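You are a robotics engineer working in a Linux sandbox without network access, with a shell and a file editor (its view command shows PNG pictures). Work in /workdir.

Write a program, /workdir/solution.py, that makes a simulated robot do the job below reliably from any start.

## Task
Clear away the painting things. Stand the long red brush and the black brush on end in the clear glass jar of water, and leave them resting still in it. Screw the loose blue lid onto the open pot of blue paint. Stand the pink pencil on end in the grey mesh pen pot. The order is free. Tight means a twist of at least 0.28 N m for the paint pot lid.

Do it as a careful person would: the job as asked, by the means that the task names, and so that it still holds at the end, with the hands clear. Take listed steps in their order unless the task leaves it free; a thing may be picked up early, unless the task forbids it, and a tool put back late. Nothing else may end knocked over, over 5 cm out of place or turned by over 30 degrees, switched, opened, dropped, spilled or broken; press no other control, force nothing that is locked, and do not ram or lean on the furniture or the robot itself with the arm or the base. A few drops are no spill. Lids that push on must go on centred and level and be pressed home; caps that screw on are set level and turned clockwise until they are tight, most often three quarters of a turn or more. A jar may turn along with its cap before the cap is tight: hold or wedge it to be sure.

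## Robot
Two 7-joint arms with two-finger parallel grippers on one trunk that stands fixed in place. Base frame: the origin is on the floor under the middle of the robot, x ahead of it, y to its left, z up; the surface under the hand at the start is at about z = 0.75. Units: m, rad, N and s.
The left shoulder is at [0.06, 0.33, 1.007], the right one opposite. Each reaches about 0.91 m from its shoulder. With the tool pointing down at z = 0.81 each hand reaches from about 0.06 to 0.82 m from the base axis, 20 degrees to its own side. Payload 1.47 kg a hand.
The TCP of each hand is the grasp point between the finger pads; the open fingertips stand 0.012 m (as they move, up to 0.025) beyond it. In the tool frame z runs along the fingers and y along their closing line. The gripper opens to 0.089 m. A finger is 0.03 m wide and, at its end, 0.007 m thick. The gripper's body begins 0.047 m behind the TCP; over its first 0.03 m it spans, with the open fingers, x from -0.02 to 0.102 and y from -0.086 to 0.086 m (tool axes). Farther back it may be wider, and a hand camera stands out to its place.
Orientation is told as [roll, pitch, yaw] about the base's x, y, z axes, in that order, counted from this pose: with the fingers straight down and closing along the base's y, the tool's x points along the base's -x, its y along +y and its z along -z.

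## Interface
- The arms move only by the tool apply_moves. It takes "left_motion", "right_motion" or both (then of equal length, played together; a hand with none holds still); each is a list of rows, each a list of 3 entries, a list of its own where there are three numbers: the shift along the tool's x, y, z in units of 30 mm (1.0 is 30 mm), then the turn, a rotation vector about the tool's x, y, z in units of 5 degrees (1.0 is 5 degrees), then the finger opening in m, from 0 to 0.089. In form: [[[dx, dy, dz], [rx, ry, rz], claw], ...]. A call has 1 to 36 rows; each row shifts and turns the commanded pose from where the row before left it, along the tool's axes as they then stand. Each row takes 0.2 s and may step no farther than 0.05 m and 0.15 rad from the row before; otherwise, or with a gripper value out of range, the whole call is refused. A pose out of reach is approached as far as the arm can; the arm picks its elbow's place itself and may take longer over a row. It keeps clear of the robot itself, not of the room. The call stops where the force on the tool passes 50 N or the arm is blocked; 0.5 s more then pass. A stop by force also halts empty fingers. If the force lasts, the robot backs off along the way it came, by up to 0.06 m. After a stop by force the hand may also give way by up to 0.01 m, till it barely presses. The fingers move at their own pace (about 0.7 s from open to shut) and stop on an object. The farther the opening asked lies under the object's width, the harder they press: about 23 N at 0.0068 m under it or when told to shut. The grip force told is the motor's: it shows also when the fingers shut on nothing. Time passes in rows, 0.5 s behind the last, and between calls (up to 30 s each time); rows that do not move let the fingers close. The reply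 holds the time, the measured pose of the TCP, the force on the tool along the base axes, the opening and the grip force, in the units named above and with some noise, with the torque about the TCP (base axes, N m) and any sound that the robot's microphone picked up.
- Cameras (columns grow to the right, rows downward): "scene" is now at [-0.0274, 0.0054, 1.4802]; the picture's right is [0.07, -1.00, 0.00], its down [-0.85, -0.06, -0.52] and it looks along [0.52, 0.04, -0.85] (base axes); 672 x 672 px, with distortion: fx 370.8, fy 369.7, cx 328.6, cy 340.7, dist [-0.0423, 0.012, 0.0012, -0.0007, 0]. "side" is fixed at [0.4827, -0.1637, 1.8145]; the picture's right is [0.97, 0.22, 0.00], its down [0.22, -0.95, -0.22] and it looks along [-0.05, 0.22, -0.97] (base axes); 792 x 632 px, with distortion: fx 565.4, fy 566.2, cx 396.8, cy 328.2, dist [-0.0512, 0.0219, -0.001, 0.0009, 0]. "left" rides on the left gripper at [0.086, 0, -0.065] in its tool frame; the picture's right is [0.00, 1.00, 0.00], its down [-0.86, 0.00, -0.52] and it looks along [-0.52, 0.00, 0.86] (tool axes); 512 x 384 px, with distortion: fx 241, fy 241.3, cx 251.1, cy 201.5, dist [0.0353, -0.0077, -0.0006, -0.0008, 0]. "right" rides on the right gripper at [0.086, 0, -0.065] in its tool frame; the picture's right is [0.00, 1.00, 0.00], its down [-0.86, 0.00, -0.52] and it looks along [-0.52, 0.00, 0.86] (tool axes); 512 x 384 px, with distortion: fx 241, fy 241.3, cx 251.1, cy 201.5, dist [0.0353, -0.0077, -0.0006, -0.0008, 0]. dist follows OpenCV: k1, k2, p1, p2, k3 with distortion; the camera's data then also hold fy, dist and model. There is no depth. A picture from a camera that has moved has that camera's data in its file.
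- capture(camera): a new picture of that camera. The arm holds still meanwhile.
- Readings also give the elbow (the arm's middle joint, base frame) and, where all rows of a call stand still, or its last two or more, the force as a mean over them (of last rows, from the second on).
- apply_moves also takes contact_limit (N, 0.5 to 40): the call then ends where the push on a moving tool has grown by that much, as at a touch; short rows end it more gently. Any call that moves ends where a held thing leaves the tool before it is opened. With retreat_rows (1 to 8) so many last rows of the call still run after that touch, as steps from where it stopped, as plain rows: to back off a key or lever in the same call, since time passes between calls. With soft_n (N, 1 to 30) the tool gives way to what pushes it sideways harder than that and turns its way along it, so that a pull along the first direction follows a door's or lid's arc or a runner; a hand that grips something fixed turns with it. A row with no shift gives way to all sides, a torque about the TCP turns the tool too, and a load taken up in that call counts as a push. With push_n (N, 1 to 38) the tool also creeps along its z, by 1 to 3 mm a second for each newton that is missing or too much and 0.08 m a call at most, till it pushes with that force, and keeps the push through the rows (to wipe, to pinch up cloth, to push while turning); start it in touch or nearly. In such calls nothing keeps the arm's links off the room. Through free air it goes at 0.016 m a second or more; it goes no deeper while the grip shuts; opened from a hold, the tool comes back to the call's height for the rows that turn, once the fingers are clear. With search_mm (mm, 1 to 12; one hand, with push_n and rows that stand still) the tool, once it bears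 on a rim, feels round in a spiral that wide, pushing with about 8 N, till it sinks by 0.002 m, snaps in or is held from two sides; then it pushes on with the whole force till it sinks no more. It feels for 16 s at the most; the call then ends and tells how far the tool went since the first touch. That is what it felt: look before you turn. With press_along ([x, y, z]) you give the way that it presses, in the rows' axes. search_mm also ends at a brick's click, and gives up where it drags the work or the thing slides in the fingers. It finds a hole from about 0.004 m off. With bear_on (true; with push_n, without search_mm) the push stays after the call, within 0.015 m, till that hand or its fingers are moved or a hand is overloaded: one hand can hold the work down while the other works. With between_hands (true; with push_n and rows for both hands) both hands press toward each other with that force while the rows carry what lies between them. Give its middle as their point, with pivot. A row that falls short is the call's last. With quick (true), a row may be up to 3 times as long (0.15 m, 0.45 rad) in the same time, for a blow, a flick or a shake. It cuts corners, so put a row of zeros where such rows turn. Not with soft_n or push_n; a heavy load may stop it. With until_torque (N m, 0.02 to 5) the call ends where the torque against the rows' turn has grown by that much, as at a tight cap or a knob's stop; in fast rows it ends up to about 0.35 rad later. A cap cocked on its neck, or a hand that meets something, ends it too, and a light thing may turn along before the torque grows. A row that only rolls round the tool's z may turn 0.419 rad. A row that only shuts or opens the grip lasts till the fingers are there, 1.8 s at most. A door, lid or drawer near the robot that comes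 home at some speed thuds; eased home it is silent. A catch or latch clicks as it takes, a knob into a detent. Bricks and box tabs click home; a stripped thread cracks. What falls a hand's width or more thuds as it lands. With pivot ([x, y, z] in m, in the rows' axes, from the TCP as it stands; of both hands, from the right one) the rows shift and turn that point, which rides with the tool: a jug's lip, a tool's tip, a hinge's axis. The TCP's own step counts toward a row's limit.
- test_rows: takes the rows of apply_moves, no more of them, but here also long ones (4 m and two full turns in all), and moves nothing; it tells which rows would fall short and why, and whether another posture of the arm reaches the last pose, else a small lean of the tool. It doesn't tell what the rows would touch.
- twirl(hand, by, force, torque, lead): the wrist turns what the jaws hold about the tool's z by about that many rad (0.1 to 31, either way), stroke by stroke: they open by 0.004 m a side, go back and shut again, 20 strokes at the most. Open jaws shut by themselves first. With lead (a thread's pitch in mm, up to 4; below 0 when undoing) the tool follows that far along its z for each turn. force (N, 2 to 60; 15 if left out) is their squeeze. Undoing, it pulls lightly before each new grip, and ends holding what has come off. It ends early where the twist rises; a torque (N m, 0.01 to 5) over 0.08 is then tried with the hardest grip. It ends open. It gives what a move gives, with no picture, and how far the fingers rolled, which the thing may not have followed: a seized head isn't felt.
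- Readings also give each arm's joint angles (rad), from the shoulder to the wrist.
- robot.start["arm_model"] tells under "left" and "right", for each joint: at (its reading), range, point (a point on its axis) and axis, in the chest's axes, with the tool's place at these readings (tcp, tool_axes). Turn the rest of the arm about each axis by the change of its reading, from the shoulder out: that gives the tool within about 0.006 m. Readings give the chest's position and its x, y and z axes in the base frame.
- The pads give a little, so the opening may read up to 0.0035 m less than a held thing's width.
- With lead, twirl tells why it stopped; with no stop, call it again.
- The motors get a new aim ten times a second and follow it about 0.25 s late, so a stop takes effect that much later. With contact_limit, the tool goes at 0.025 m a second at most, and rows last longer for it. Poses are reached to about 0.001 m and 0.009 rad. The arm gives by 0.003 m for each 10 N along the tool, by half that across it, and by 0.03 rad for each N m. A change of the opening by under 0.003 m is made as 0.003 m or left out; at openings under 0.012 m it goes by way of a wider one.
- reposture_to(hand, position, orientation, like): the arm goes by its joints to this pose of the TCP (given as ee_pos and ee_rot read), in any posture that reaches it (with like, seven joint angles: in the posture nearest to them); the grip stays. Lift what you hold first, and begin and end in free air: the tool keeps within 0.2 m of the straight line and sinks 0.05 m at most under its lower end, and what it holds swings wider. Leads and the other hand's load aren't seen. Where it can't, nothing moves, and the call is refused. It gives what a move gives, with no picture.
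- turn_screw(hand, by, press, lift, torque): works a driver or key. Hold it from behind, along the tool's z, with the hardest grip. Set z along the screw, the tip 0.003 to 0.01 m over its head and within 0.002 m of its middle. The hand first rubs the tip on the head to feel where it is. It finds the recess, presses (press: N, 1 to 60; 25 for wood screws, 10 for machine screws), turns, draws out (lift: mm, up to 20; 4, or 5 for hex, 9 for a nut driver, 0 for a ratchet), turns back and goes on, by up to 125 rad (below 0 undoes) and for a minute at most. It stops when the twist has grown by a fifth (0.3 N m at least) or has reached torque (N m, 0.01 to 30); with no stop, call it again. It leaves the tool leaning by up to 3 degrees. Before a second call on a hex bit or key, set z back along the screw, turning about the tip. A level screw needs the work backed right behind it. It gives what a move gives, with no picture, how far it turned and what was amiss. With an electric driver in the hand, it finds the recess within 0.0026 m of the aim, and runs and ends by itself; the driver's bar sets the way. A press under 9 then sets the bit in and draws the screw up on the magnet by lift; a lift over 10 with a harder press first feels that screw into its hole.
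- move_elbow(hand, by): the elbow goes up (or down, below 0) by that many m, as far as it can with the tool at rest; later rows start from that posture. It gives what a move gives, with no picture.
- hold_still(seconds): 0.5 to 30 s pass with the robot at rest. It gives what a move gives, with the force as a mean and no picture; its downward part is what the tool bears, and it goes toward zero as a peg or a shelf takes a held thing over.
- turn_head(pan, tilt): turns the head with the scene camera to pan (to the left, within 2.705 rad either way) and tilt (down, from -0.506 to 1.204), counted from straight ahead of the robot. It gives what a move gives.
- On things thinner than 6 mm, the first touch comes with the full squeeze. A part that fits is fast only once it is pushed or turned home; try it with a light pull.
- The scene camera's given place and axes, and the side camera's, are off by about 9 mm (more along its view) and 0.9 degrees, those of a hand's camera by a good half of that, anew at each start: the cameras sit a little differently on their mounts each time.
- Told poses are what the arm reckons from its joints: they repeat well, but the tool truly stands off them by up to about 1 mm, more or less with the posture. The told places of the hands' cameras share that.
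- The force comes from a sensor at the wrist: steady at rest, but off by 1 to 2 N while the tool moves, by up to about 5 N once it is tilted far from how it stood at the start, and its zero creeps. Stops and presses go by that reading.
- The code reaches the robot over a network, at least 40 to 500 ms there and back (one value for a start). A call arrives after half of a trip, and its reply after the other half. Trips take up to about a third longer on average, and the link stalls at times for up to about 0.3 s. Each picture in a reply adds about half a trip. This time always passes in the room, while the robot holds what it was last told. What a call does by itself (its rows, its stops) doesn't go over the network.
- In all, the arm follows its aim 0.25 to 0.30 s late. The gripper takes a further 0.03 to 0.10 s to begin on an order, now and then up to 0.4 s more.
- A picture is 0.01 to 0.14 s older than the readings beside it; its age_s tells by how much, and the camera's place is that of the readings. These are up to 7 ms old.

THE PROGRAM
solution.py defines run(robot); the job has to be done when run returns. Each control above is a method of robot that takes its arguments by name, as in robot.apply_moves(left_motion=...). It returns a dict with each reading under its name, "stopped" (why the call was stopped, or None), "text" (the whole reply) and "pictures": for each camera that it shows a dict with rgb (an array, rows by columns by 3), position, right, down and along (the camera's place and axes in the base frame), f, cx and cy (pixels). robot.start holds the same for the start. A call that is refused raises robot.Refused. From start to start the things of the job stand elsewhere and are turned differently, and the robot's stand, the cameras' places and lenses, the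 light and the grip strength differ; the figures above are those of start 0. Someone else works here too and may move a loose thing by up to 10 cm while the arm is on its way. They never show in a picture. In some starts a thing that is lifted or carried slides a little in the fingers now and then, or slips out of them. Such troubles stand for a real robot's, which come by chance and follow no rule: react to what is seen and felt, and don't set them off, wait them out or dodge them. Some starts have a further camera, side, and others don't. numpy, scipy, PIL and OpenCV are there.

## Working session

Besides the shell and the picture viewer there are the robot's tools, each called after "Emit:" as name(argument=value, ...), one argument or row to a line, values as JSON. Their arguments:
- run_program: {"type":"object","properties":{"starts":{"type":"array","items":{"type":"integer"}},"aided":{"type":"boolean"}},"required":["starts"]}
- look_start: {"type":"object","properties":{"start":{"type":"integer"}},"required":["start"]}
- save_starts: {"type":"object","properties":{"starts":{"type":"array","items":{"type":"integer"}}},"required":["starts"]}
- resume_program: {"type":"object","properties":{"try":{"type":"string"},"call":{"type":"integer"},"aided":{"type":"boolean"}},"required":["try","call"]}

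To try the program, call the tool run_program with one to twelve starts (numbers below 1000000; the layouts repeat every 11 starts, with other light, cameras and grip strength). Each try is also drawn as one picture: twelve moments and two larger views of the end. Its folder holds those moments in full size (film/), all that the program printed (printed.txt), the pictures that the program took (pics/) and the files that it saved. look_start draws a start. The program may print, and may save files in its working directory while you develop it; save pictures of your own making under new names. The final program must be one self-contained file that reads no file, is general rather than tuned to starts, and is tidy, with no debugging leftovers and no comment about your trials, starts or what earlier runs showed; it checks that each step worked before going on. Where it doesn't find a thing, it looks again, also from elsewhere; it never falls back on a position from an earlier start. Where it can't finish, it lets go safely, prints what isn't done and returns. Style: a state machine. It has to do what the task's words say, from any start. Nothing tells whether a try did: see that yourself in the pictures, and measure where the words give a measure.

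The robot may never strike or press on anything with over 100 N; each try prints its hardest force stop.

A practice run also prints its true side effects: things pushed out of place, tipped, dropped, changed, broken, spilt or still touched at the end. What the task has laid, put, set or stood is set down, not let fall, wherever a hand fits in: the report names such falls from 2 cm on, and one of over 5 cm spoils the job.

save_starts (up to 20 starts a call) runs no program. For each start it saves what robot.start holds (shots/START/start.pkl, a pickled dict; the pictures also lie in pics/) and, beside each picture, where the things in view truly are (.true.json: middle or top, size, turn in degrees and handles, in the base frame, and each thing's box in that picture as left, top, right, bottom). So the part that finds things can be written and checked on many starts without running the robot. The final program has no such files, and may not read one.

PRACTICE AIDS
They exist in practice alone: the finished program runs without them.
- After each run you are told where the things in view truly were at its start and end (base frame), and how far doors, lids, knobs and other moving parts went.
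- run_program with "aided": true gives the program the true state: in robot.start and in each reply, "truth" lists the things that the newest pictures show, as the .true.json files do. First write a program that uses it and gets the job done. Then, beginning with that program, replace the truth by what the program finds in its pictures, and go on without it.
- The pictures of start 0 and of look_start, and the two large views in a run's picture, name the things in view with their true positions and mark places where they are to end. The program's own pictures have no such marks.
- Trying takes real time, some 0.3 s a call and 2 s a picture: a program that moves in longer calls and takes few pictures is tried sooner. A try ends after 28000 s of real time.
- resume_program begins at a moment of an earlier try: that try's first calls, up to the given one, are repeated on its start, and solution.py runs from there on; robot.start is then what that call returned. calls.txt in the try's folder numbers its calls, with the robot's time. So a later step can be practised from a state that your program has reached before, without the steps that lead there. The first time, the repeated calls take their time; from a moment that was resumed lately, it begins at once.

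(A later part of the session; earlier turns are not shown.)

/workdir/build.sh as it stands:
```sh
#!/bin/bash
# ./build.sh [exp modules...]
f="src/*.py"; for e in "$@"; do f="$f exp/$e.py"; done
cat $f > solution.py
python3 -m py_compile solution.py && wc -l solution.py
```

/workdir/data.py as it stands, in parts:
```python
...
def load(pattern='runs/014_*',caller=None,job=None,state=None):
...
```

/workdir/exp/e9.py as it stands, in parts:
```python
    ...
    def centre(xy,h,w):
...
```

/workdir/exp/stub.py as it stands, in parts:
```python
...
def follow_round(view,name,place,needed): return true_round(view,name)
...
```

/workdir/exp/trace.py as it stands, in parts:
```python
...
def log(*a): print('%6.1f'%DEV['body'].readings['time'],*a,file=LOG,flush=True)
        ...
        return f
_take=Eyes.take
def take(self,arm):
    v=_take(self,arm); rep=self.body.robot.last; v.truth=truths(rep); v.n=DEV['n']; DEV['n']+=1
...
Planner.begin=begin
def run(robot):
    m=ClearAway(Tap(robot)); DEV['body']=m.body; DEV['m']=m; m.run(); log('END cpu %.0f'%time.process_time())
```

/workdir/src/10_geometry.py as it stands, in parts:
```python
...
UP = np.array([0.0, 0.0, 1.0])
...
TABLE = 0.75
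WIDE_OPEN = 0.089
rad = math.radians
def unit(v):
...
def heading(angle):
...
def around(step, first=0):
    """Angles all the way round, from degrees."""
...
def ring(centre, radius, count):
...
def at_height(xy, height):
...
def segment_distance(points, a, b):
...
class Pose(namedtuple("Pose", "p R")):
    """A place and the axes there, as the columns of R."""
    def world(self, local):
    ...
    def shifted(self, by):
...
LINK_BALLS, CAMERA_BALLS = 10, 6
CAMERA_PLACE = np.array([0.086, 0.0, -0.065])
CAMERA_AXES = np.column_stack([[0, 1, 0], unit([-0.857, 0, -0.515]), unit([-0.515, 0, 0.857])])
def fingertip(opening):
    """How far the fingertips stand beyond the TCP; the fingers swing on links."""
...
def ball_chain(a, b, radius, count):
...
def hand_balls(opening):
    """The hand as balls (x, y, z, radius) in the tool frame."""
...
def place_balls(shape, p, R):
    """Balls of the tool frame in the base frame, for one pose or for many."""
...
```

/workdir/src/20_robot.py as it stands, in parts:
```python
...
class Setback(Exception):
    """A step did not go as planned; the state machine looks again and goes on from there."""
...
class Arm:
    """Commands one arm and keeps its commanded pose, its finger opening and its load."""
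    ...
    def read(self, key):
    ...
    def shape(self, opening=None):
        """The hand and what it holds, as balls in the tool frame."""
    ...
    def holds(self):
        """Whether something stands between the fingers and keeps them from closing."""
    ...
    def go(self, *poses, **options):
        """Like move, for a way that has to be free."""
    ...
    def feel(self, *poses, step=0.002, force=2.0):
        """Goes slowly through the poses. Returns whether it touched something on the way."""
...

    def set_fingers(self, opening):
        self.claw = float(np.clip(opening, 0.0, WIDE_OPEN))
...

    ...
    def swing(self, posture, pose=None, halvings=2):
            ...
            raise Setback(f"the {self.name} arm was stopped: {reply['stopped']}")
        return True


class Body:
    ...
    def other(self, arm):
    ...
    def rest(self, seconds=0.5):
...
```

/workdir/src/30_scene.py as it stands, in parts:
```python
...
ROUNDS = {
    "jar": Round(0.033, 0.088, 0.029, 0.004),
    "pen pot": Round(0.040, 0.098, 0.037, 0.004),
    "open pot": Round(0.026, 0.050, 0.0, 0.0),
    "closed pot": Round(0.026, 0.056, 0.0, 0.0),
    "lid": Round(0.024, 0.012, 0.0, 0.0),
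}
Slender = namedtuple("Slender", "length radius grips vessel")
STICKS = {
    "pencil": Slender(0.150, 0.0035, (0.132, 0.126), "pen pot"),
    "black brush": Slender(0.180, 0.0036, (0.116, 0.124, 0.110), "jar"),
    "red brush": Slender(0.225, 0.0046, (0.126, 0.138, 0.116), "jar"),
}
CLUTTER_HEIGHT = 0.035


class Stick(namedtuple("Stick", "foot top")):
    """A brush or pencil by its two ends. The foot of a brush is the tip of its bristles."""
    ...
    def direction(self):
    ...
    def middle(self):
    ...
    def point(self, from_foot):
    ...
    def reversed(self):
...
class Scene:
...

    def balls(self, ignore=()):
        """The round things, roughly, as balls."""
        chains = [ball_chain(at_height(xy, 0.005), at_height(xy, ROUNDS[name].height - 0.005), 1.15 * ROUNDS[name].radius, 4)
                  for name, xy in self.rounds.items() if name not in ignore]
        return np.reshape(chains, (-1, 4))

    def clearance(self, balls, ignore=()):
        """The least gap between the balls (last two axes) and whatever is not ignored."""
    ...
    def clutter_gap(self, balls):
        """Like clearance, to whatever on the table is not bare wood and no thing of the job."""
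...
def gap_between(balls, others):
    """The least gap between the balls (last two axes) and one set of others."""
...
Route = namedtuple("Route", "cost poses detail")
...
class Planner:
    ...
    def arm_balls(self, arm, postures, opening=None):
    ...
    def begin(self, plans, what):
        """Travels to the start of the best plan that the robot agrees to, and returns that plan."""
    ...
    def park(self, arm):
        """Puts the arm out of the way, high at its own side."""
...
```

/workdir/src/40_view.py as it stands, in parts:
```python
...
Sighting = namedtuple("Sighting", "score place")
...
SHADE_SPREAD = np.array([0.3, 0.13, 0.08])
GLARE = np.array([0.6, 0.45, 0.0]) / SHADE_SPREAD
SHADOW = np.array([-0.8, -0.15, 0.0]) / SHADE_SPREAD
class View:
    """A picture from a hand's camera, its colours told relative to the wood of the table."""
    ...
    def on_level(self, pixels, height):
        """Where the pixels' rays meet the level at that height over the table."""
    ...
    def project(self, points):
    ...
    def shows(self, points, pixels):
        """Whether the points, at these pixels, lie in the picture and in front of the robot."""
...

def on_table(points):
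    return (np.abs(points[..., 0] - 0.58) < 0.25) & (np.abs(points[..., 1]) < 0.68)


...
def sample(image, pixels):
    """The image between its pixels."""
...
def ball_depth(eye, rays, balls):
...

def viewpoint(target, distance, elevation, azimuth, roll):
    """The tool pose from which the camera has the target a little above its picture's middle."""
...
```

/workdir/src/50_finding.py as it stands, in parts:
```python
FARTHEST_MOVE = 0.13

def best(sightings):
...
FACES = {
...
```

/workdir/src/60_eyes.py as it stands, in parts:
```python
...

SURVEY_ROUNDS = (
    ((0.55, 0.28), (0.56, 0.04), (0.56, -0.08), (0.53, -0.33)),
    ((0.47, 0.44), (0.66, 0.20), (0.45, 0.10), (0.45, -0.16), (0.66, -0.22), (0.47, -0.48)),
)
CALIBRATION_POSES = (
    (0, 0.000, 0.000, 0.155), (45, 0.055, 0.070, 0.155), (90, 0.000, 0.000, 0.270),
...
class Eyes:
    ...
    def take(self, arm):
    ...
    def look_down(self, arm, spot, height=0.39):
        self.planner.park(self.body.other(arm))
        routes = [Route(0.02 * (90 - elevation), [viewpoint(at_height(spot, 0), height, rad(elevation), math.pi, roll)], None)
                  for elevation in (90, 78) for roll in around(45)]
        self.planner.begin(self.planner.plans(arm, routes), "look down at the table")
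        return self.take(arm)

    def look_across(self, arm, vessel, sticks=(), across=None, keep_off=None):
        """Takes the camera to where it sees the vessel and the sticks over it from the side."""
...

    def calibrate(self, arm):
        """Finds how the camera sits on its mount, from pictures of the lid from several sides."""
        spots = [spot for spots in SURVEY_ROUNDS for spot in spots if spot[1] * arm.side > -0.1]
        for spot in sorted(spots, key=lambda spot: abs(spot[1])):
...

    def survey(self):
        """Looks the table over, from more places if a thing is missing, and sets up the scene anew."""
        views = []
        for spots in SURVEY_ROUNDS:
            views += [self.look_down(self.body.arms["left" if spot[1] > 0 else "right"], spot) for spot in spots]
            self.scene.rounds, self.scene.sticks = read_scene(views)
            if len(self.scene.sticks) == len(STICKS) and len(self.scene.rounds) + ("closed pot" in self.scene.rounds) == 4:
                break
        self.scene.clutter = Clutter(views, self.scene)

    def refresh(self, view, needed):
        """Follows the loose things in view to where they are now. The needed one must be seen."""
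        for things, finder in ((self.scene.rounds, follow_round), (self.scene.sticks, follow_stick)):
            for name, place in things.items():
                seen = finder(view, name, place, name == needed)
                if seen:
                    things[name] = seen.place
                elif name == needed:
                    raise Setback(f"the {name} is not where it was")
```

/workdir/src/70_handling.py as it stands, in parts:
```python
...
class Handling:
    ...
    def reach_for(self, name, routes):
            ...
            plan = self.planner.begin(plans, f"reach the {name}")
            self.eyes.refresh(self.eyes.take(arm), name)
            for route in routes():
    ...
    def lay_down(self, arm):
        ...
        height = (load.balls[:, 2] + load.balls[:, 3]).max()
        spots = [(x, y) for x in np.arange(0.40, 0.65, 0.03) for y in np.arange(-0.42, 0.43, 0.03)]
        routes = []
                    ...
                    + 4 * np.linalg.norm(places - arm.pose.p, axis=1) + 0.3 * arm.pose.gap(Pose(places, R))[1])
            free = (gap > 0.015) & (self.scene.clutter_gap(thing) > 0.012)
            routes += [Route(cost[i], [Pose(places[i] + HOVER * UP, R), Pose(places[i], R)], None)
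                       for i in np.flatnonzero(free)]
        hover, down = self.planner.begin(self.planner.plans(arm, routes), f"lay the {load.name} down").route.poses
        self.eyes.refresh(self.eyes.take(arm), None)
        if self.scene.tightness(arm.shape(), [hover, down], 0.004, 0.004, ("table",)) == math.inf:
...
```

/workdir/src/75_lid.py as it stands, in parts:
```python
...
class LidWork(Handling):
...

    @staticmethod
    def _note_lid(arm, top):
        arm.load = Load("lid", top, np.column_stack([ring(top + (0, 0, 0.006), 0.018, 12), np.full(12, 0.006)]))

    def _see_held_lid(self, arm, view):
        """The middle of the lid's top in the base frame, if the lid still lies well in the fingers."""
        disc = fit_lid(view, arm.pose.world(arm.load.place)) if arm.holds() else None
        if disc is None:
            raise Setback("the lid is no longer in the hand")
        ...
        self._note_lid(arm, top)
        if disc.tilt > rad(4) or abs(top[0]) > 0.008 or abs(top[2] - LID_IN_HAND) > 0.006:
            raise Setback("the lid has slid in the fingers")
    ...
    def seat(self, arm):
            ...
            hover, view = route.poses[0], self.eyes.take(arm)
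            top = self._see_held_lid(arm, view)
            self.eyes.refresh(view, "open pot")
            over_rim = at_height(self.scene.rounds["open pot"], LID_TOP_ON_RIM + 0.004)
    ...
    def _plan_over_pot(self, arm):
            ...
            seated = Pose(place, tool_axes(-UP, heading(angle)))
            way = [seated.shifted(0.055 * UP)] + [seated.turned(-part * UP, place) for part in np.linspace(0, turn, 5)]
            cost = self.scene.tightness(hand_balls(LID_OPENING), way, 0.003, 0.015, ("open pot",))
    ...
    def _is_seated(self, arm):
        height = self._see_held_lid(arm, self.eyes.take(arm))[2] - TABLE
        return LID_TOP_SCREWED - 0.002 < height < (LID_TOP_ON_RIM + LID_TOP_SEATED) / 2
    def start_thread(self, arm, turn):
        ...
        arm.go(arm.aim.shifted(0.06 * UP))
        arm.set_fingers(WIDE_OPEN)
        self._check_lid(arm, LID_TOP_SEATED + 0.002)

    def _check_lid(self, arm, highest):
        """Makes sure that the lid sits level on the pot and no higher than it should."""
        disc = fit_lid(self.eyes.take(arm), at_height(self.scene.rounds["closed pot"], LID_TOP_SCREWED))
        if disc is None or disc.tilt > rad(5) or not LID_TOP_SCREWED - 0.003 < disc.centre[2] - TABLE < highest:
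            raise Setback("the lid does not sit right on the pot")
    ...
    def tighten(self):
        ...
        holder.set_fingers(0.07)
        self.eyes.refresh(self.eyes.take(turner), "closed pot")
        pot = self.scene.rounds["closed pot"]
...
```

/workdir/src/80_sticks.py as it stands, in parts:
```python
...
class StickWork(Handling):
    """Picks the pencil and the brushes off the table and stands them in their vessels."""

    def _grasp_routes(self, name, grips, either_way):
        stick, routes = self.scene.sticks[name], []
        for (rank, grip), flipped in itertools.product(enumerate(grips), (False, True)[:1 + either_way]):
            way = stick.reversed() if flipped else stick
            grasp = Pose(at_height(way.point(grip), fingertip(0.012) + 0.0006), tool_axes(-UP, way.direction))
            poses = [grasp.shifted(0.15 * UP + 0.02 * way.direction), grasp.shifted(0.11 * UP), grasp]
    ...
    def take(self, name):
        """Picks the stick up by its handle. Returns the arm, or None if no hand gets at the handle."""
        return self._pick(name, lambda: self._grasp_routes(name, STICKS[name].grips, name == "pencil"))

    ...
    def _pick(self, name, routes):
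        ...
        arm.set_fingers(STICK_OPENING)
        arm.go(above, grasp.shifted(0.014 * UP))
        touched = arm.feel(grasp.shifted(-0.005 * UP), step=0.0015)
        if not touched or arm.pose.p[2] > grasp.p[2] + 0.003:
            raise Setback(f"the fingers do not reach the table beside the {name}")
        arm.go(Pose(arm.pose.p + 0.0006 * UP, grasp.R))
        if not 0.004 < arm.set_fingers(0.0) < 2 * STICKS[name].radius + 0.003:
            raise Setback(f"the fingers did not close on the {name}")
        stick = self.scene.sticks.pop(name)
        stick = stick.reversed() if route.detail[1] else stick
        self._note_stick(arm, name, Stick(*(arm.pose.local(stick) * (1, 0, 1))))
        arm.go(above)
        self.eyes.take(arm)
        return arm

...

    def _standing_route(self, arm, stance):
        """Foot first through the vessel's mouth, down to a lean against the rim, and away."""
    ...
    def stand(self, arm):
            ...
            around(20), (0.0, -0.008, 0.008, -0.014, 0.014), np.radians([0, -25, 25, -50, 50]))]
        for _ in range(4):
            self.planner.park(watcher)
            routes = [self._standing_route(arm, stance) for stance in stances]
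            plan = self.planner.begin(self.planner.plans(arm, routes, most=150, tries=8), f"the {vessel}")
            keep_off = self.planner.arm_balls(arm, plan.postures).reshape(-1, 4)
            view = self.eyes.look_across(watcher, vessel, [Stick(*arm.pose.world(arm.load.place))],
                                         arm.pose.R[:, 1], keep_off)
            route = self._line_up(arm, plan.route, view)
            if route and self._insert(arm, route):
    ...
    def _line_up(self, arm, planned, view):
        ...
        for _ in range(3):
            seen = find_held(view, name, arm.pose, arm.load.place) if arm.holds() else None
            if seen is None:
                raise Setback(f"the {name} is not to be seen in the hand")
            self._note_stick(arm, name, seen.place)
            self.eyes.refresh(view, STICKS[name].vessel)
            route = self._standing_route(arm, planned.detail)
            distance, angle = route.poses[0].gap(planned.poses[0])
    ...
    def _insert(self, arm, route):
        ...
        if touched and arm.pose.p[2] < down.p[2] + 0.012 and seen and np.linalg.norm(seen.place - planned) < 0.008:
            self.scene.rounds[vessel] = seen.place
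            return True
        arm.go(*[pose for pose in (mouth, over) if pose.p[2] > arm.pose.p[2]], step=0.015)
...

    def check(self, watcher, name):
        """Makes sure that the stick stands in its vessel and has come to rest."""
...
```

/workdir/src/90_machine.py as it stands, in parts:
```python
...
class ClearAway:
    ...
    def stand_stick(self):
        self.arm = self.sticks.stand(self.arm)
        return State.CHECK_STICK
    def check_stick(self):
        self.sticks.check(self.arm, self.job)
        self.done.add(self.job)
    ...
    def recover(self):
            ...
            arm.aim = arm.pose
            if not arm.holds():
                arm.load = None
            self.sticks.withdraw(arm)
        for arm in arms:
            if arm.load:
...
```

```bash
cd /workdir && cat > src/55_stickfinding.py <<'E'


# ----------------------------------------------------------------------- finding sticks

SHADES = {"pink": (0.03, 0.09, 0.42), "red": (-0.5, -0.43, 0.41), "black": (-0.88, 0.31, 0.01),
          "metal": (-0.15, 0.29, 0.0), "hair": (-0.47, -0.34, -0.04)}
Pattern = namedtuple("Pattern", "places radii shades weights")


def pattern(name, parts):
    """Probes along a stick's parts, and past its ends, where nothing like its handle may be.

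    A part has a start and an end (shares of the length), a radius at each (shares of the largest) and a shade."""
    length, radius = STICKS[name].length, STICKS[name].radius
    rows = [(place * length, size * radius, *SHADES[shade], 1.0) for start, end, first, last, shade in parts
            for place, size in np.linspace((start, first), (end, last), 1 + math.ceil((end - start) * length / 0.005))]
    rows += [(place, *rows[-1][1:5], -1.0) for past in (0.003, 0.008, 0.014) for place in (-past, length + past)]
    rows = np.array(rows)
    return Pattern(rows[:, 0], rows[:, 1], rows[:, 2:5] / SHADE_SPREAD, rows[:, 5] / np.sum(rows[:, 5] > 0))


def brush_parts(handle):
    return ((0.04, 0.10, 0.4, 0.6, "hair"), (0.125, 0.24, 0.6, 0.72, "metal"),
            (0.26, 0.39, 0.8, 1.0, handle), (0.415, 0.99, 1.0, 0.42, handle))


PATTERNS = {
    "pencil": pattern("pencil", ((0.013, 0.027, 0.15, 0.2, "pink"), (0.127, 0.987, 1.0, 1.0, "pink"))),
    "black brush": pattern("black brush", brush_parts("black")),
    "red brush": pattern("red brush", brush_parts("red")),
}


def stick_match(view, name, feet, directions, flipped=False):
    """How much better a stick in each of these places explains the picture than its surroundings do; 1 at most."""
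    places, radii, shades, weights = PATTERNS[name]
    points = feet[:, None] + (STICKS[name].length - places if flipped else places)[:, None] * directions[:, None]
    pixels = view.project(points)
    normals = unit(view.project(points + 0.001 * directions[:, None]) - pixels + 1e-9)[..., ::-1] * (-1, 1)
    half = (radii * view.focal[0] / np.maximum(view.camera.local(points)[..., 2], 0.03))[..., None]
    inside, left, right = sample(view.shades, pixels + np.multiply.outer((0, -1, 1), (1.15 * half + 3) * normals))
    cover = erf(half / 1.9)
    expected = cover * shades + (1 - cover) * (left + right) / 2
    within = segment_distance(inside, expected, glaring(expected)) ** 2
    without = segment_distance(inside, left, right) ** 2
    doubt = 1.2 + 0.5 * np.sum((left - right) ** 2, axis=-1)
    evidence = np.maximum((without - within) / (without + within + doubt), np.where(weights > 0, -0.3, 0.0))
    return (evidence * view.shows(points, pixels)) @ weights


def stick_sighting(name, scores, feet, directions):
    k = scores.argmax()
    return Sighting(scores[k], Stick(feet[k], feet[k] + STICKS[name].length * directions[k]))


def handle_spots(view, name):
    """Places on the table where something narrow has the handle's shade, the likeliest first."""
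    shade = PATTERNS[name].shades[-1]
    likeness = 1 - segment_distance(cv2.blur(view.shades, (2, 2)), shade, glaring(shade)) / np.linalg.norm(shade)
    narrow = cv2.morphologyEx(np.maximum(likeness, 0), cv2.MORPH_TOPHAT, np.ones((17, 17)))
    pixels = np.argwhere(narrow > 0.3)[np.argsort(-narrow[narrow > 0.3]), ::-1]
    spots = view.on_level(pixels, STICKS[name].radius)
    spots = spots[on_table(spots) & view.shows(spots, pixels)]
    return spots[np.sort(np.unique(np.round(spots / 0.006), axis=0, return_index=True)[1])]


def find_lying(view, name, near=None, least=0.45):
    """The best sighting of the stick on the table, if need be not far from where it was, or None."""
    def lying(rows):
        directions = np.column_stack([np.cos(rows[:, 2]), np.sin(rows[:, 2]), np.zeros(len(rows))])
        middles = np.column_stack([rows[:, :2], np.full(len(rows), TABLE + 0.85 * STICKS[name].radius)])
        return middles - directions * STICKS[name].length / 2, directions

    def match(rows):
        feet, directions = lying(rows)
        return stick_match(view, name, feet, directions) * on_table(rows)

    spots = handle_spots(view, name)
    if near is not None:
        spots = spots[segment_distance(spots, *near) < FARTHEST_MOVE]
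    if not len(spots):
        return None
    rows = np.array([(*spot[:2], angle) for spot in spots[:250] for angle in around(6)])
    _, rows = climb(match, best_few(match(rows), rows, (0.015, 0.015, 0.3), 8), (0.0015, 0.0015, 0.025), 4)
    rows = np.array([(x + by * math.cos(angle), y + by * math.sin(angle), angle + turn) for x, y, angle in rows
                     for by in np.arange(-0.09, 0.09, 0.002) for turn in (0, math.pi)])
    scores, rows = climb(match, best_few(match(rows), rows, (0.004, 0.004, 0.1), 6), (0.001, 0.001, 0.012), 6)
    seen = stick_sighting(name, scores, *lying(rows))
    return seen if seen.score > least else None


def standing_match(views, name, feet, directions):
    """The views' sum of stick_match. The pencil may stand on either end."""
    return np.max([sum(stick_match(view, name, feet, directions, flipped) for view in views)
                   for flipped in (False, True)[:1 + STICKS[name].either_end]], axis=0)


def find_standing(views, name, xy, least=0.25):
    """The stick as it best fits all the views if it stands in its vessel at that place, or None."""
    vessel = ROUNDS[STICKS[name].vessel]
    room = vessel.bore - 0.5 * STICKS[name].radius

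    def standing(rows):
        offsets = rows.reshape(-1, 2, 2)
        offsets = room * offsets / np.maximum(np.linalg.norm(offsets, axis=2, keepdims=True), 1.0)
        feet, mouths = (at_height(xy, height) + offsets[:, k] @ np.eye(3)[:2]
                        for k, height in enumerate((vessel.floor, vessel.height)))
        return feet, unit(mouths - feet)

    def match(rows):
        feet, directions = standing(rows)
        return standing_match(views, name, feet, directions) - 0.2 * (directions[:, 2] - 0.85)

    feet = np.vstack([ring(0.0, 1.0, 24), ring(0.0, 0.6, 14), ring(0.0, 0.25, 5)])[:, :2]
    rows = np.array([(*foot, *mouth) for foot in feet for mouth in ring(0.0, 0.95, 60)[:, :2]])
    scores, rows = climb(match, best_few(match(rows), rows, 0.3, 6), (0.12, 0.12, 0.07, 0.07), 6)
    seen = stick_sighting(name, scores, *standing(rows))
    return seen if seen.score > least else None


def find_held(view, name, tool, guess, flipped, least=0.17):
    """The stick between the fingers of the hand at that pose, in its tool frame, or None. It may have slid."""
    def held(rows):
        directions = np.column_stack([np.cos(rows[:, 0]), np.zeros(len(rows)), np.sin(rows[:, 0])])
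        return np.outer(rows[:, 1], UP) - rows[:, 2:] * directions, directions

    def match(rows):
        feet, directions = held(rows)
        return (stick_match(view, name, tool.world(feet), directions @ tool.R.T, flipped)
                - 0.5 * np.linalg.norm(feet - guess.foot, axis=1))

    grip = -guess.foot[0] / guess.direction[0]
    rows = np.array([(angle, depth, grip) for angle in np.radians(np.arange(-60, 61, 1.5))
                     for depth in np.arange(0.0, 0.029, 0.002)])
    _, rows = climb(match, best_few(match(rows), rows, (0.1, 0.006, 1), 5), (0.015, 0.001, 0), 3)
    rows = np.vstack([rows + (0, 0, by) for by in np.arange(-0.03, 0.031, 0.002)])
    scores, rows = climb(match, best_few(match(rows), rows, (0.05, 0.004, 0.004), 4), (0.01, 0.001, 0.001), 5)
    seen = stick_sighting(name, scores, *held(rows))
    return seen if seen.score > least else None
E
cat > src/57_reading.py <<'E'


# --------------------------------------------------------------------- reading the table


def agreed(sightings):
    """The best of the sightings of a round thing that most views agree with."""
    sightings = list(filter(None, sightings))
    return best(Sighting(seen.score + sum(other.score for other in sightings
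                                          if np.linalg.norm(other.place - seen.place) < 0.02), seen.place)
                for seen in sightings)


def read_rounds(views):
    found = {name: agreed(find_round(view, name) for view in views) for name in ROUNDS}
    found.pop("open pot" if found["closed pot"] and not found["lid"] else "closed pot")
    return {name: seen.place for name, seen in found.items() if seen}


def lies_free(stick, rounds):
    """What seems to lie through a vessel is a standing stick, seen from above."""
    return all(segment_distance(at_height(xy, 0.0), *stick) > ROUNDS[name].radius - 0.004
               for name, xy in rounds.items())


def read_stick(views, name, rounds):
    """The stick, lying or standing in its vessel, whichever fits all the views better. None if neither fits."""
    sightings = filter(None, (find_lying(view, name) for view in views))
    seen = best(seen for seen in sightings if lies_free(seen.place, rounds))
    if seen:
        total = sum(stick_match(view, name, seen.place.foot[None], seen.place.direction[None])[0] for view in views)
        seen = Sighting(max(seen.score, total), seen.place)
    if STICKS[name].vessel in rounds:
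        seen = best([seen, find_standing(views, name, rounds[STICKS[name].vessel])])
    return seen


class Clutter:
    """A map of whatever is on the table and is neither wood nor a thing of the job."""
    CELL = 0.005
    CORNER = np.array([NEAR_EDGE, -0.7])

    def __init__(self, views, scene):
        cells = np.moveaxis(np.mgrid[:280, :100][::-1], 0, -1) * self.CELL + self.CORNER
        points = np.dstack([cells, np.full(cells.shape[:2], TABLE)])
        seen = np.zeros(cells.shape[:2], bool)
        bare = scene.clearance(np.pad(points, ((0, 0), (0, 0), (0, 1)))[..., None, :], ("table",)) < 0.008
        for view in views:
            pixels = view.project(points)
            shades = sample(cv2.GaussianBlur(view.shades, (0, 0), 1.0), pixels)
            behind = np.isfinite(ball_depth(view.camera.p, unit(points - view.camera.p), scene.balls()))
            shown = view.shows(points, pixels) & ~behind
            seen |= shown
            for light in (SHADOW, 0.5 * GLARE):
                bare |= shown & (segment_distance(shades, 0.0, light) < 0.9)
        odd = cv2.morphologyEx((seen & ~bare).astype(np.uint8), cv2.MORPH_OPEN, np.ones((2, 2)))
        self.distances = self.CELL * np.minimum(cv2.distanceTransform(1 - odd, cv2.DIST_L2, 3), 100)

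    def distance(self, points):
        outside = np.maximum(NEAR_EDGE - points[..., 0], 0.0)
        return sample(self.distances, (points[..., :2] - self.CORNER) / self.CELL) + outside
E
python3 - <<'E'
p='/workdir/src/40_view.py'; s=open(p).read()
s=s.replace('''def on_table(points):''','''def glaring(shade):
    return shade + 0.25 * (GLARE - shade)


def on_table(points):''')
open(p,'w').write(s)
p='/workdir/src/30_scene.py'; s=open(p).read()
s=s.replace('"length radius grips vessel"','"length radius grips vessel either_end"').replace('"pen pot"),\n','"pen pot", True),\n').replace('"jar"),\n','"jar", False),\n')
s=s.replace("CLUTTER_HEIGHT = 0.035\n","CLUTTER_HEIGHT = 0.035\nNEAR_EDGE = 0.46\n")
s=s.replace('''    def balls(self, ignore=()):
        """The round things, roughly, as balls."""
        chains = [ball_chain(at_height(xy, 0.005), at_height(xy, ROUNDS[name].height - 0.005), 1.15 * ROUNDS[name].radius, 4)
                  for name, xy in self.rounds.items() if name not in ignore]
        return np.reshape(chains, (-1, 4))
''','''    def move_round(self, name, xy):
        """Notes a round thing's new place. What stands in it has gone along."""
        shift = np.append(xy - self.rounds[name], 0.0)
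        self.rounds[name] = xy
        for inside, stick in self.sticks.items():
            if stick.stands and STICKS[inside].vessel == name:
                self.sticks[inside] = Stick(stick.foot + shift, stick.top + shift)

    def balls(self, ignore=()):
        """The round things, roughly, as balls."""
        chains = [ball_chain(at_height(xy, 0.01), at_height(xy, ROUNDS[name].height - 0.01), ROUNDS[name].radius, 4)
                  for name, xy in self.rounds.items() if name not in ignore]
        return np.reshape(chains, (-1, 4)) + (0, 0, 0, 0.004)
''')
open(p,'w').write(s)

p='/workdir/src/60_eyes.py'; s=open(p).read()
a=s.index("    def look_across"); b=s.index("    def calibrate")
s=s[:a]+'''    def look_across(self, arm, vessel, stick, across, keep_off, tried):
        """Takes the camera to a place not yet tried, from where it sees the vessel and the stick over it."""
        kind, xy = ROUNDS[vessel], self.scene.rounds[vessel]
        points = np.vstack([ring(at_height(xy, FACES[vessel].height), kind.radius, 6),
                            stick.point(np.linspace(0.0, 0.095, 6))])
        in_the_way = np.vstack([self.body.other(arm).balls()[:LINK_BALLS + len(hand_balls(0.0))],
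                                self.scene.balls((vessel,))])
        routes = []
        for distance, elevation, azimuth, roll in itertools.product((0.26, 0.33, 0.4), (38, 50), around(15), around(90)):
            pose = viewpoint(at_height(xy, kind.height + 0.01), distance, rad(elevation), azimuth, roll)
            hand = place_balls(hand_balls(WIDE_OPEN), *pose)
            if self.scene.clearance(hand) < 0.03 or gap_between(hand, keep_off) < 0.04:
                continue
            cost = 8 * np.mean(unseen(pose, points, np.vstack([in_the_way, hand[:-CAMERA_BALLS]])))
            cost += 4 * sum(np.linalg.norm(pose.world(CAMERA_PLACE) - place) < 0.12 for place in tried)
            cost += 2.5 * (1.0 - abs(heading(azimuth) @ across)) + 4 * distance + 0.015 * elevation
            routes.append(Route(cost, [pose], None))
        plans = [plan for plan in self.planner.plans(arm, routes, most=120, tries=8)
                 if gap_between(self.planner.arm_balls(arm, plan.postures)[0], keep_off) > 0.04]
        self.planner.begin(plans, f"look at the {vessel}")
        return self.take(arm)

'''+s[b:]
a=s.index("    def survey")
s=s[:a]+'''    def survey(self):
        """Looks the table over, from more places if a thing is missing, and sets up the scene anew."""
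        views, rounds, sticks = [], {}, {}
        for spots in (SURVEY_SPOTS, None, MORE_SURVEY_SPOTS):
            if spots is None:
                spots = [rounds[name] for name in {STICKS[name].vessel for name in STICKS if name not in sticks}
                         if name in rounds]
            views += [self.look_down(self.body.arms["left" if spot[1] > 0 else "right"], spot) for spot in spots]
            rounds = read_rounds(views)
            sticks = {name: seen.place for name in STICKS if (seen := read_stick(views, name, rounds))}
            if len(sticks) == len(STICKS) and len(rounds) + ("closed pot" in rounds) == 4:
                break
        self.scene.rounds, self.scene.sticks = rounds, sticks
        self.scene.clutter = Clutter(views, self.scene)

    def refresh(self, view, needed=None):
        """Follows the loose things in view to where they are now. Returns whether the needed one is seen."""
        found = False
        for name, xy in self.scene.rounds.items():
            seen = find_round(view, name, xy, 0.48 if name == needed else 0.7)
            if seen and (name == needed or np.linalg.norm(seen.place - xy) > 0.01):
                self.scene.move_round(name, seen.place)
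                found |= name == needed
        for name, stick in self.scene.sticks.items():
            seen = not stick.stands and find_lying(view, name, stick, 0.42 if name == needed else 0.62)
            if seen and lies_free(seen.place, self.scene.rounds):
                self.scene.sticks[name] = seen.place
                found |= name == needed
        return found

    def locate(self, view, name):
        if not self.refresh(view, name):
            raise Setback(f"the {name} is not where it was")

'''
s=s.replace('''SURVEY_ROUNDS = (
    ((0.55, 0.28), (0.56, 0.04), (0.56, -0.08), (0.53, -0.33)),
    ((0.47, 0.44), (0.66, 0.20), (0.45, 0.10), (0.45, -0.16), (0.66, -0.22), (0.47, -0.48)),
)
''','''SURVEY_SPOTS = ((0.55, 0.28), (0.56, 0.04), (0.56, -0.08), (0.53, -0.33))
MORE_SURVEY_SPOTS = ((0.47, 0.44), (0.66, 0.20), (0.45, 0.10), (0.45, -0.16), (0.66, -0.22), (0.47, -0.48))
''').replace("[spot for spots in SURVEY_ROUNDS for spot in spots if spot[1] * arm.side > -0.1]","[spot for spot in SURVEY_SPOTS + MORE_SURVEY_SPOTS if spot[1] * arm.side > -0.1]")
s=s.replace('''        routes = [Route(0.02 * (90 - elevation), [viewpoint(at_height(spot, 0), height, rad(elevation), math.pi, roll)], None)
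                  for elevation in (90, 78) for roll in around(45)]
''','''        routes = [Route(0.02 * lean, [viewpoint(at_height(spot, 0), height, rad(90 - lean), math.pi, roll)], None)
                  for lean in (0, 12, 26) for roll in around(45)]
''')
open(p,'w').write(s)

p='/workdir/src/40_view.py'; s=open(p).read()
s=s.replace('''def viewpoint(''','''def unseen(tool, points, balls):
    """Which of the points the camera of a hand at that pose would miss, past the picture's edge or behind a ball."""
    camera = Pose(tool.world(CAMERA_PLACE), tool.R @ CAMERA_AXES)
    local = camera.local(points)
    return (np.any(np.abs(local[:, :2]) > local[:, 2:] * (0.95, 0.7), axis=1)
            | (ball_depth(camera.p, unit(points - camera.p), balls) < np.linalg.norm(local, axis=1)))


def viewpoint(''')
open(p,'w').write(s)

p='/workdir/src/20_robot.py'; s=open(p).read()
s=s.replace('''    def set_fingers(self''','''    def touch_down(self, lowest):
        """Goes down till the tool bears lightly on something. Returns whether it does."""
        self.go(*[self.aim] * 3)
        unloaded = self.read("contact_force")[2]
        self.feel(lowest, step=0.0015)
        while self.aim.p[2] > lowest.p[2]:
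            self.go(*[Pose(self.aim.p - 0.0006 * UP, lowest.R)] * 3)
            if self.read("contact_force")[2] - unloaded > 1.5:
                return True
        return False

    def set_fingers(self''')
open(p,'w').write(s)

p='/workdir/src/70_handling.py'; s=open(p).read()
s=s.replace("self.eyes.refresh(self.eyes.take(arm), name)","self.eyes.locate(self.eyes.take(arm), name)")
s=s.replace("self.eyes.refresh(self.eyes.take(arm), None)","self.eyes.refresh(self.eyes.take(arm))")
s=s.replace("np.arange(0.40, 0.65, 0.03)","np.arange(0.47, 0.68, 0.03)")
s=s.replace("            free = (gap > 0.015) & (self.scene.clutter_gap(thing) > 0.012)\n","            free = (gap > 0.015) & (self.scene.clutter_gap(thing) > 0.012) & (thing[..., 0].min(axis=1) > NEAR_EDGE)\n")
open(p,'w').write(s)

p='/workdir/src/75_lid.py'; s=open(p).read()
s=s.replace('''    def _see_held_lid(self, arm, view):
        """The middle of the lid's top in the base frame, if the lid still lies well in the fingers."""
        disc = fit_lid(view, arm.pose.world(arm.load.place)) if arm.holds() else None
''','''    def _see_held_lid(self, arm, view, face, most_tilt):
        """The middle of the lid's top in the base frame, if the lid still lies well in the fingers."""
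        disc = fit_lid(view, arm.pose.world(arm.load.place), face) if arm.holds() else None
''').replace("if disc.tilt > rad(4) or abs","if disc.tilt > most_tilt or abs")
s=s.replace("top = self._see_held_lid(arm, view)","top = self._see_held_lid(arm, view, LID_IN_FINGERS, rad(4))")
s=s.replace("self._see_held_lid(arm, self.eyes.take(arm))[2]","self._see_held_lid(arm, self.eyes.take(arm), LID_IN_FINGERS_ON_POT, rad(8))[2]")
s=s.replace('self.eyes.refresh(view, "open pot")','self.eyes.locate(view, "open pot")').replace('self.eyes.refresh(self.eyes.take(turner), "closed pot")','self.eyes.locate(self.eyes.take(turner), "closed pot")')
s=s.replace("seated.shifted(0.055 * UP)","seated.shifted(0.085 * UP)")
s=s.replace('''        disc = fit_lid(self.eyes.take(arm), at_height(self.scene.rounds["closed pot"], LID_TOP_SCREWED))
''','''        top = at_height(self.scene.rounds["closed pot"], LID_TOP_SCREWED)
        disc = fit_lid(self.eyes.take(arm), top, FACES["closed pot"])
''')
open(p,'w').write(s)

p='/workdir/src/80_sticks.py'; s=open(p).read()
s=s.replace("fingertip(0.012) + 0.0006)","fingertip(STICK_OPENING))")
s=s.replace('''STICKS[name].grips, name == "pencil"))''','''STICKS[name].grips, STICKS[name].either_end))''')
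s=s.replace('''        arm.go(above, grasp.shifted(0.014 * UP))
        touched = arm.feel(grasp.shifted(-0.005 * UP), step=0.0015)
        if not touched or arm.pose.p[2] > grasp.p[2] + 0.003:
            raise Setback(f"the fingers do not reach the table beside the {name}")
        arm.go(Pose(arm.pose.p + 0.0006 * UP, grasp.R))
''','''        arm.go(above, grasp.shifted(0.014 * UP))
        if not arm.touch_down(grasp.shifted(-0.006 * UP)) or arm.pose.p[2] > grasp.p[2] + 0.0025:
            raise Setback(f"the fingers do not reach the table beside the {name}")
''')
s=s.replace('''        stick = self.scene.sticks.pop(name)
        stick = stick.reversed() if route.detail[1] else stick
''','''        stick, self.flipped = self.scene.sticks.pop(name), route.detail[1]
        stick = stick.reversed() if self.flipped else stick
''').replace("        arm.go(above)\n        self.eyes.take(arm)\n","        arm.go(above)\n")
s=s.replace('''in their vessels."""

''','''in their vessels."""
    flipped = False

''',1)
s=s.replace('''        for _ in range(4):
            self.planner.park(watcher)
''','''        tried = []
        for _ in range(5):
            self.planner.park(watcher)
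''').replace('''            view = self.eyes.look_across(watcher, vessel, [Stick(*arm.pose.world(arm.load.place))],
                                         arm.pose.R[:, 1], keep_off)
''','''            stick = Stick(*arm.pose.world(arm.load.place))
            view = self.eyes.look_across(watcher, vessel, stick, arm.pose.R[:, 1], keep_off, tried)
            tried.append(view.camera.p)
''')
s=s.replace('''            seen = find_held(view, name, arm.pose, arm.load.place) if arm.holds() else None
            if seen is None:
                raise Setback(f"the {name} is not to be seen in the hand")
            self._note_stick(arm, name, seen.place)
            self.eyes.refresh(view, STICKS[name].vessel)
''','''            self._check_held(arm)
            seen = find_held(view, name, arm.pose, arm.load.place, self.flipped)
            if seen:
                self._note_stick(arm, name, seen.place)
            if not self.eyes.refresh(view, STICKS[name].vessel) or not seen:
                return None
''')
s=s.replace('''        if not arm.holds():
            raise Setback(f"the {arm.load.name} has slipped out of the fingers")
        seen = follow_round(self.eyes.take(self.body.other(arm)), vessel, planned, True)
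''','''        self._check_held(arm)
        seen = find_round(self.eyes.take(self.body.other(arm)), vessel, planned, 0.4)
''').replace("            self.scene.rounds[vessel] = seen.place\n            return True","            return True")
s=s.replace('''    def _standing_route(''','''    @staticmethod
    def _check_held(arm):
        if not arm.holds():
            raise Setback(f"the {arm.load.name} has slipped out of the fingers")

    def _standing_route(''')
s=s.replace("        arm.set_fingers(WIDE_OPEN)\n        return watcher\n","        arm.set_fingers(WIDE_OPEN)\n")
a=s.index("    def check(")
s=s[:a]+'''    def check(self, name):
        """Makes sure, with both hands' cameras, that the stick stands in its vessel and has come to rest."""
        vessel, before = STICKS[name].vessel, None
        for _ in range(6):
            self.body.rest(1.5)
            views = [self.eyes.take(arm) for arm in self.body.arms.values()]
            seen = find_standing(views, name, self.scene.rounds[vessel])
            if seen is None:
                break
            self.scene.sticks[name] = seen.place
            if before and standing_match(views, name, before.foot[None], before.direction[None]) > 0.85 * seen.score:
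                return
            before = seen.place
        raise Setback(f"the {name} is not seen to rest in the {vessel}")

'''
open(p,'w').write(s)
p='/workdir/src/90_machine.py'; s=open(p).read()
s=s.replace("self.arm = self.sticks.stand(self.arm)","self.sticks.stand(self.arm)").replace("self.sticks.check(self.arm, self.job)","self.sticks.check(self.job)")
open(p,'w').write(s)
E
sed -i 's/^FARTHEST_MOVE = 0.13/\n\nFARTHEST_MOVE = 0.13/' src/50_finding.py; sed -i '1i\\n' src/60_eyes.py; grep -n "robot_balls" -r src exp | head; ./build.sh trace
```

```text
src/40_view.py:15:    def __init__(self, picture, correction, robot_balls):
src/40_view.py:25:        self.robot_depth = ball_depth(self.camera.p, self.rays(self.grid), robot_balls)
exp/trace.py:30:    d=dict(picture=rep['pictures'][arm.name],truth=v.truth,all=rep.get('truth'),hand=arm.name,state=DEV['state'],caller=caller,balls=v.robot_balls,correction=self.corrections.get(arm.name),
1892 solution.py
```

```bash
cd /workdir && python3 - <<'E'
p='exp/trace.py'; s=open(p).read()
s=s.replace("_take=Eyes.take\n","""_vi=View.__init__
def vinit(self,picture,correction,robot_balls): _vi(self,picture,correction,robot_balls); self.robot_balls=robot_balls
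View.__init__=vinit
_take=Eyes.take
""")
s=s.replace("def run(robot):","""def mm(x): return np.round(1e3*np.asarray(x),1)
def wrap(name,tell):
    f=globals()[name]
    def g(*a,**k):
        r=f(*a,**k); t=tell(r,*a,**k)
        if t: log('      ',name,t)
        return r
    globals()[name]=g
def t_lid(r,view,guess,face):
    t=view.truth.get('lid'); p=view.truth.get('pot')
    return 'none' if r is None else 'z %.1f tilt %.1f from guess %s'%(1e3*(r.centre[2]-TABLE),np.degrees(r.tilt),mm(r.centre-guess))+(' err %s lid-pot true %s'%(mm(r.centre-t['centre']-0.006*UP),mm(np.subtract(t['centre'],p['centre'])[:2])) if t and p else '')
wrap('fit_lid',t_lid)
def t_held(r,view,name,tool,guess,flipped):
    t=view.truth.get(name)
    return 'none' if r is None else '%.2f foot-guess %s'%(r.score,mm(r.place.foot-guess.foot))+(' err %s'%mm(r.place.middle-tool.local(t['centre'])) if t else '')
wrap('find_held',t_held)
def t_stand(r,views,name,xy):
    if DEV['state']!='check_stick': return
    t=views[0].truth.get(name) or views[-1].truth.get(name)
    return 'none' if r is None else '%.2f %s'%(r.score,[round(float(standing_match([v],name,r.place.foot[None],r.place.direction[None])[0]),2) for v in views])+(' err %s'%mm(r.place.middle-t['centre']) if t else '')
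wrap('find_standing',t_stand)
wrap('fit_mount',lambda r,*a: 'none' if r is None else '%s %s'%(mm(r[:3]),np.round(np.degrees(r[3:]),2)))
def tell(sc): return ' '.join('%s %s'%(n,np.round(x,3)) for n,x in sc.rounds.items())+' | '+' '.join('%s %s%s'%(n,np.round(s.middle[:2],3),'UP' if s.stands else '') for n,s in sc.sticks.items())
_survey=Eyes.survey
def survey(self): _survey(self); log('   scene',tell(self.scene))
Eyes.survey=survey
_refresh=Eyes.refresh
def refresh(self,view,needed=None):
    a=dict(self.scene.rounds); b=dict(self.scene.sticks); r=_refresh(self,view,needed)
    o=['%s %s'%(n,mm(x-a[n])) for n,x in self.scene.rounds.items() if n==needed or np.linalg.norm(x-a[n])>.008]+['%s %s'%(n,mm(s.foot-b[n].foot)) for n,s in self.scene.sticks.items() if n==needed or np.linalg.norm(s.foot-b[n].foot)>.012]
    log('       refresh',needed,r,*o); return r
Eyes.refresh=refresh
_td=Arm.touch_down
def td(self,lowest):
    c=self.robot.calls; r=_td(self,lowest); log('       touch',r,'z',mm(self.pose.p[2]-lowest.p[2]-0.006),'calls',self.robot.calls-c,'F',self.read('contact_force')); return r
Arm.touch_down=td
def run(robot):""")
open(p,'w').write(s)
E
./build.sh trace
```

```text
1931 solution.py
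```

Emit:
run_program(
  starts=[22,25],
  aided=true,
)

```text
start 22: the program ran to its end; ended at 372 s after 255 calls; force stops 0; side effects: none; picture: runs/015_start22/film.png
truly, at the start (base frame, m): art brush middle [0.508, 0.383, 0.755], turned 42.0 degrees; rinsing jar middle [0.44, 0.105, 0.794], turned 127.0 degrees; paste brush middle [0.569, -0.177, 0.754], turned 178.0 degrees; paint pot middle [0.689, 0.089, 0.775], turned 27.0 degrees; coloured pencil middle [0.718, -0.114, 0.753], turned -123.0 degrees; pen pot middle [0.574, -0.26, 0.799], turned -142.0 degrees; paint pot lid middle [0.5, 0.2, 0.756], turned -90.0 degrees; paper swim ring middle [0.685, -0.215, 0.75], its own corners [[0.674, -0.204, 0.75], [0.674, -0.226, 0.75], [0.696, -0.226, 0.75], [0.696, -0.204, 0.75]], 100% lying open; paper swim ring middle [0.68, -0.285, 0.75], its own corners [[0.669, -0.274, 0.75], [0.669, -0.296, 0.75], [0.691, -0.296, 0.75], [0.691, -0.275, 0.75]], 100% lying open; wooden parasol stand middle [0.75, -0.245, 0.763], turned -90.0 degrees
truly, at the end (base frame, m): art brush middle [0.44, 0.076, 0.852], turned 77.0 degrees; rinsing jar middle [0.44, 0.105, 0.794], turned 127.0 degrees; paste brush middle [0.429, 0.119, 0.831], turned -55.0 degrees; paint pot middle [0.696, 0.089, 0.775], turned 17.0 degrees; coloured pencil middle [0.578, -0.269, 0.817], turned -55.0 degrees; pen pot middle [0.574, -0.26, 0.799], turned -142.0 degrees
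truly, parts that move: black binder clip upper wire turns from 0 (shut) to 160 (open) degrees: -0 at the start, -0 to -0 on the way, -0 at the end; black binder clip jaw turns from 0 (shut) to 38 (open) degrees: -0 at the start, -0 to -0 on the way, -0 at the end; black binder clip lower wire turns from 0 (shut) to 160 (open) degrees: -0 at the start, -0 to -0 on the way, -0 at the end; hot glue rod slides from 0 (shut) to 45 (open) mm: 0 at the start, 0 to 0 on the way, 0 at the end; glue gun switch slides from 0 (shut) to 8 (open) mm: 0 at the start, 0 to 0 on the way, 0 at the end
the lid is tight at a twist of 0.45 N m
done: screw the lid tight onto the paint pot
done: stand the pencil in the pen pot
done: stand the black brush in the jar
done: stand the red brush in the jar

start 25: the program ran to its end; ended at 301 s after 214 calls; force stops 0; side effects: none; picture: runs/015_start25/film.png
truly, at the start (base frame, m): art brush middle [0.564, 0.3, 0.755], turned 51.0 degrees; rinsing jar middle [0.695, -0.025, 0.794], turned -170.0 degrees; paste brush middle [0.542, -0.378, 0.754], turned 133.0 degrees; paint pot middle [0.435, -0.009, 0.775], turned 68.0 degrees; coloured pencil middle [0.688, -0.178, 0.753], turned -143.0 degrees; pen pot middle [0.417, -0.242, 0.799], turned 93.0 degrees; paint pot lid middle [0.5, 0.15, 0.756], turned -90.0 degrees
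truly, at the end (base frame, m): art brush middle [0.722, -0.034, 0.852], turned 172.0 degrees; rinsing jar middle [0.695, -0.025, 0.794], turned -170.0 degrees; paste brush middle [0.713, -0.025, 0.831], turned 168.0 degrees; paint pot middle [0.432, -0.015, 0.775], turned 38.0 degrees; coloured pencil middle [0.417, -0.251, 0.817], turned -84.0 degrees; pen pot middle [0.417, -0.241, 0.799], turned 93.0 degrees
truly, parts that move: black binder clip upper wire turns from 0 (shut) to 160 (open) degrees: -0 at the start, -0 to -0 on the way, -0 at the end; black binder clip jaw turns from 0 (shut) to 38 (open) degrees: -0 at the start, -0 to -0 on the way, -0 at the end; black binder clip lower wire turns from 0 (shut) to 160 (open) degrees: -0 at the start, -0 to -0 on the way, -0 at the end; hot glue rod slides from 0 (shut) to 45 (open) mm: 0 at the start, 0 to 0 on the way, 0 at the end; glue gun switch slides from 0 (shut) to 8 (open) mm: 0 at the start, 0 to 0 on the way, 0 at the end; glue gun trigger slides from 0 (shut) to 10 (open) mm: -0 at the start, -0 to -0 on the way, -0 at the end
the lid is tight at a twist of 0.48 N m
done: screw the lid tight onto the paint pot
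done: stand the pencil in the pen pot
done: stand the black brush in the jar
done: stand the red brush in the jar
```

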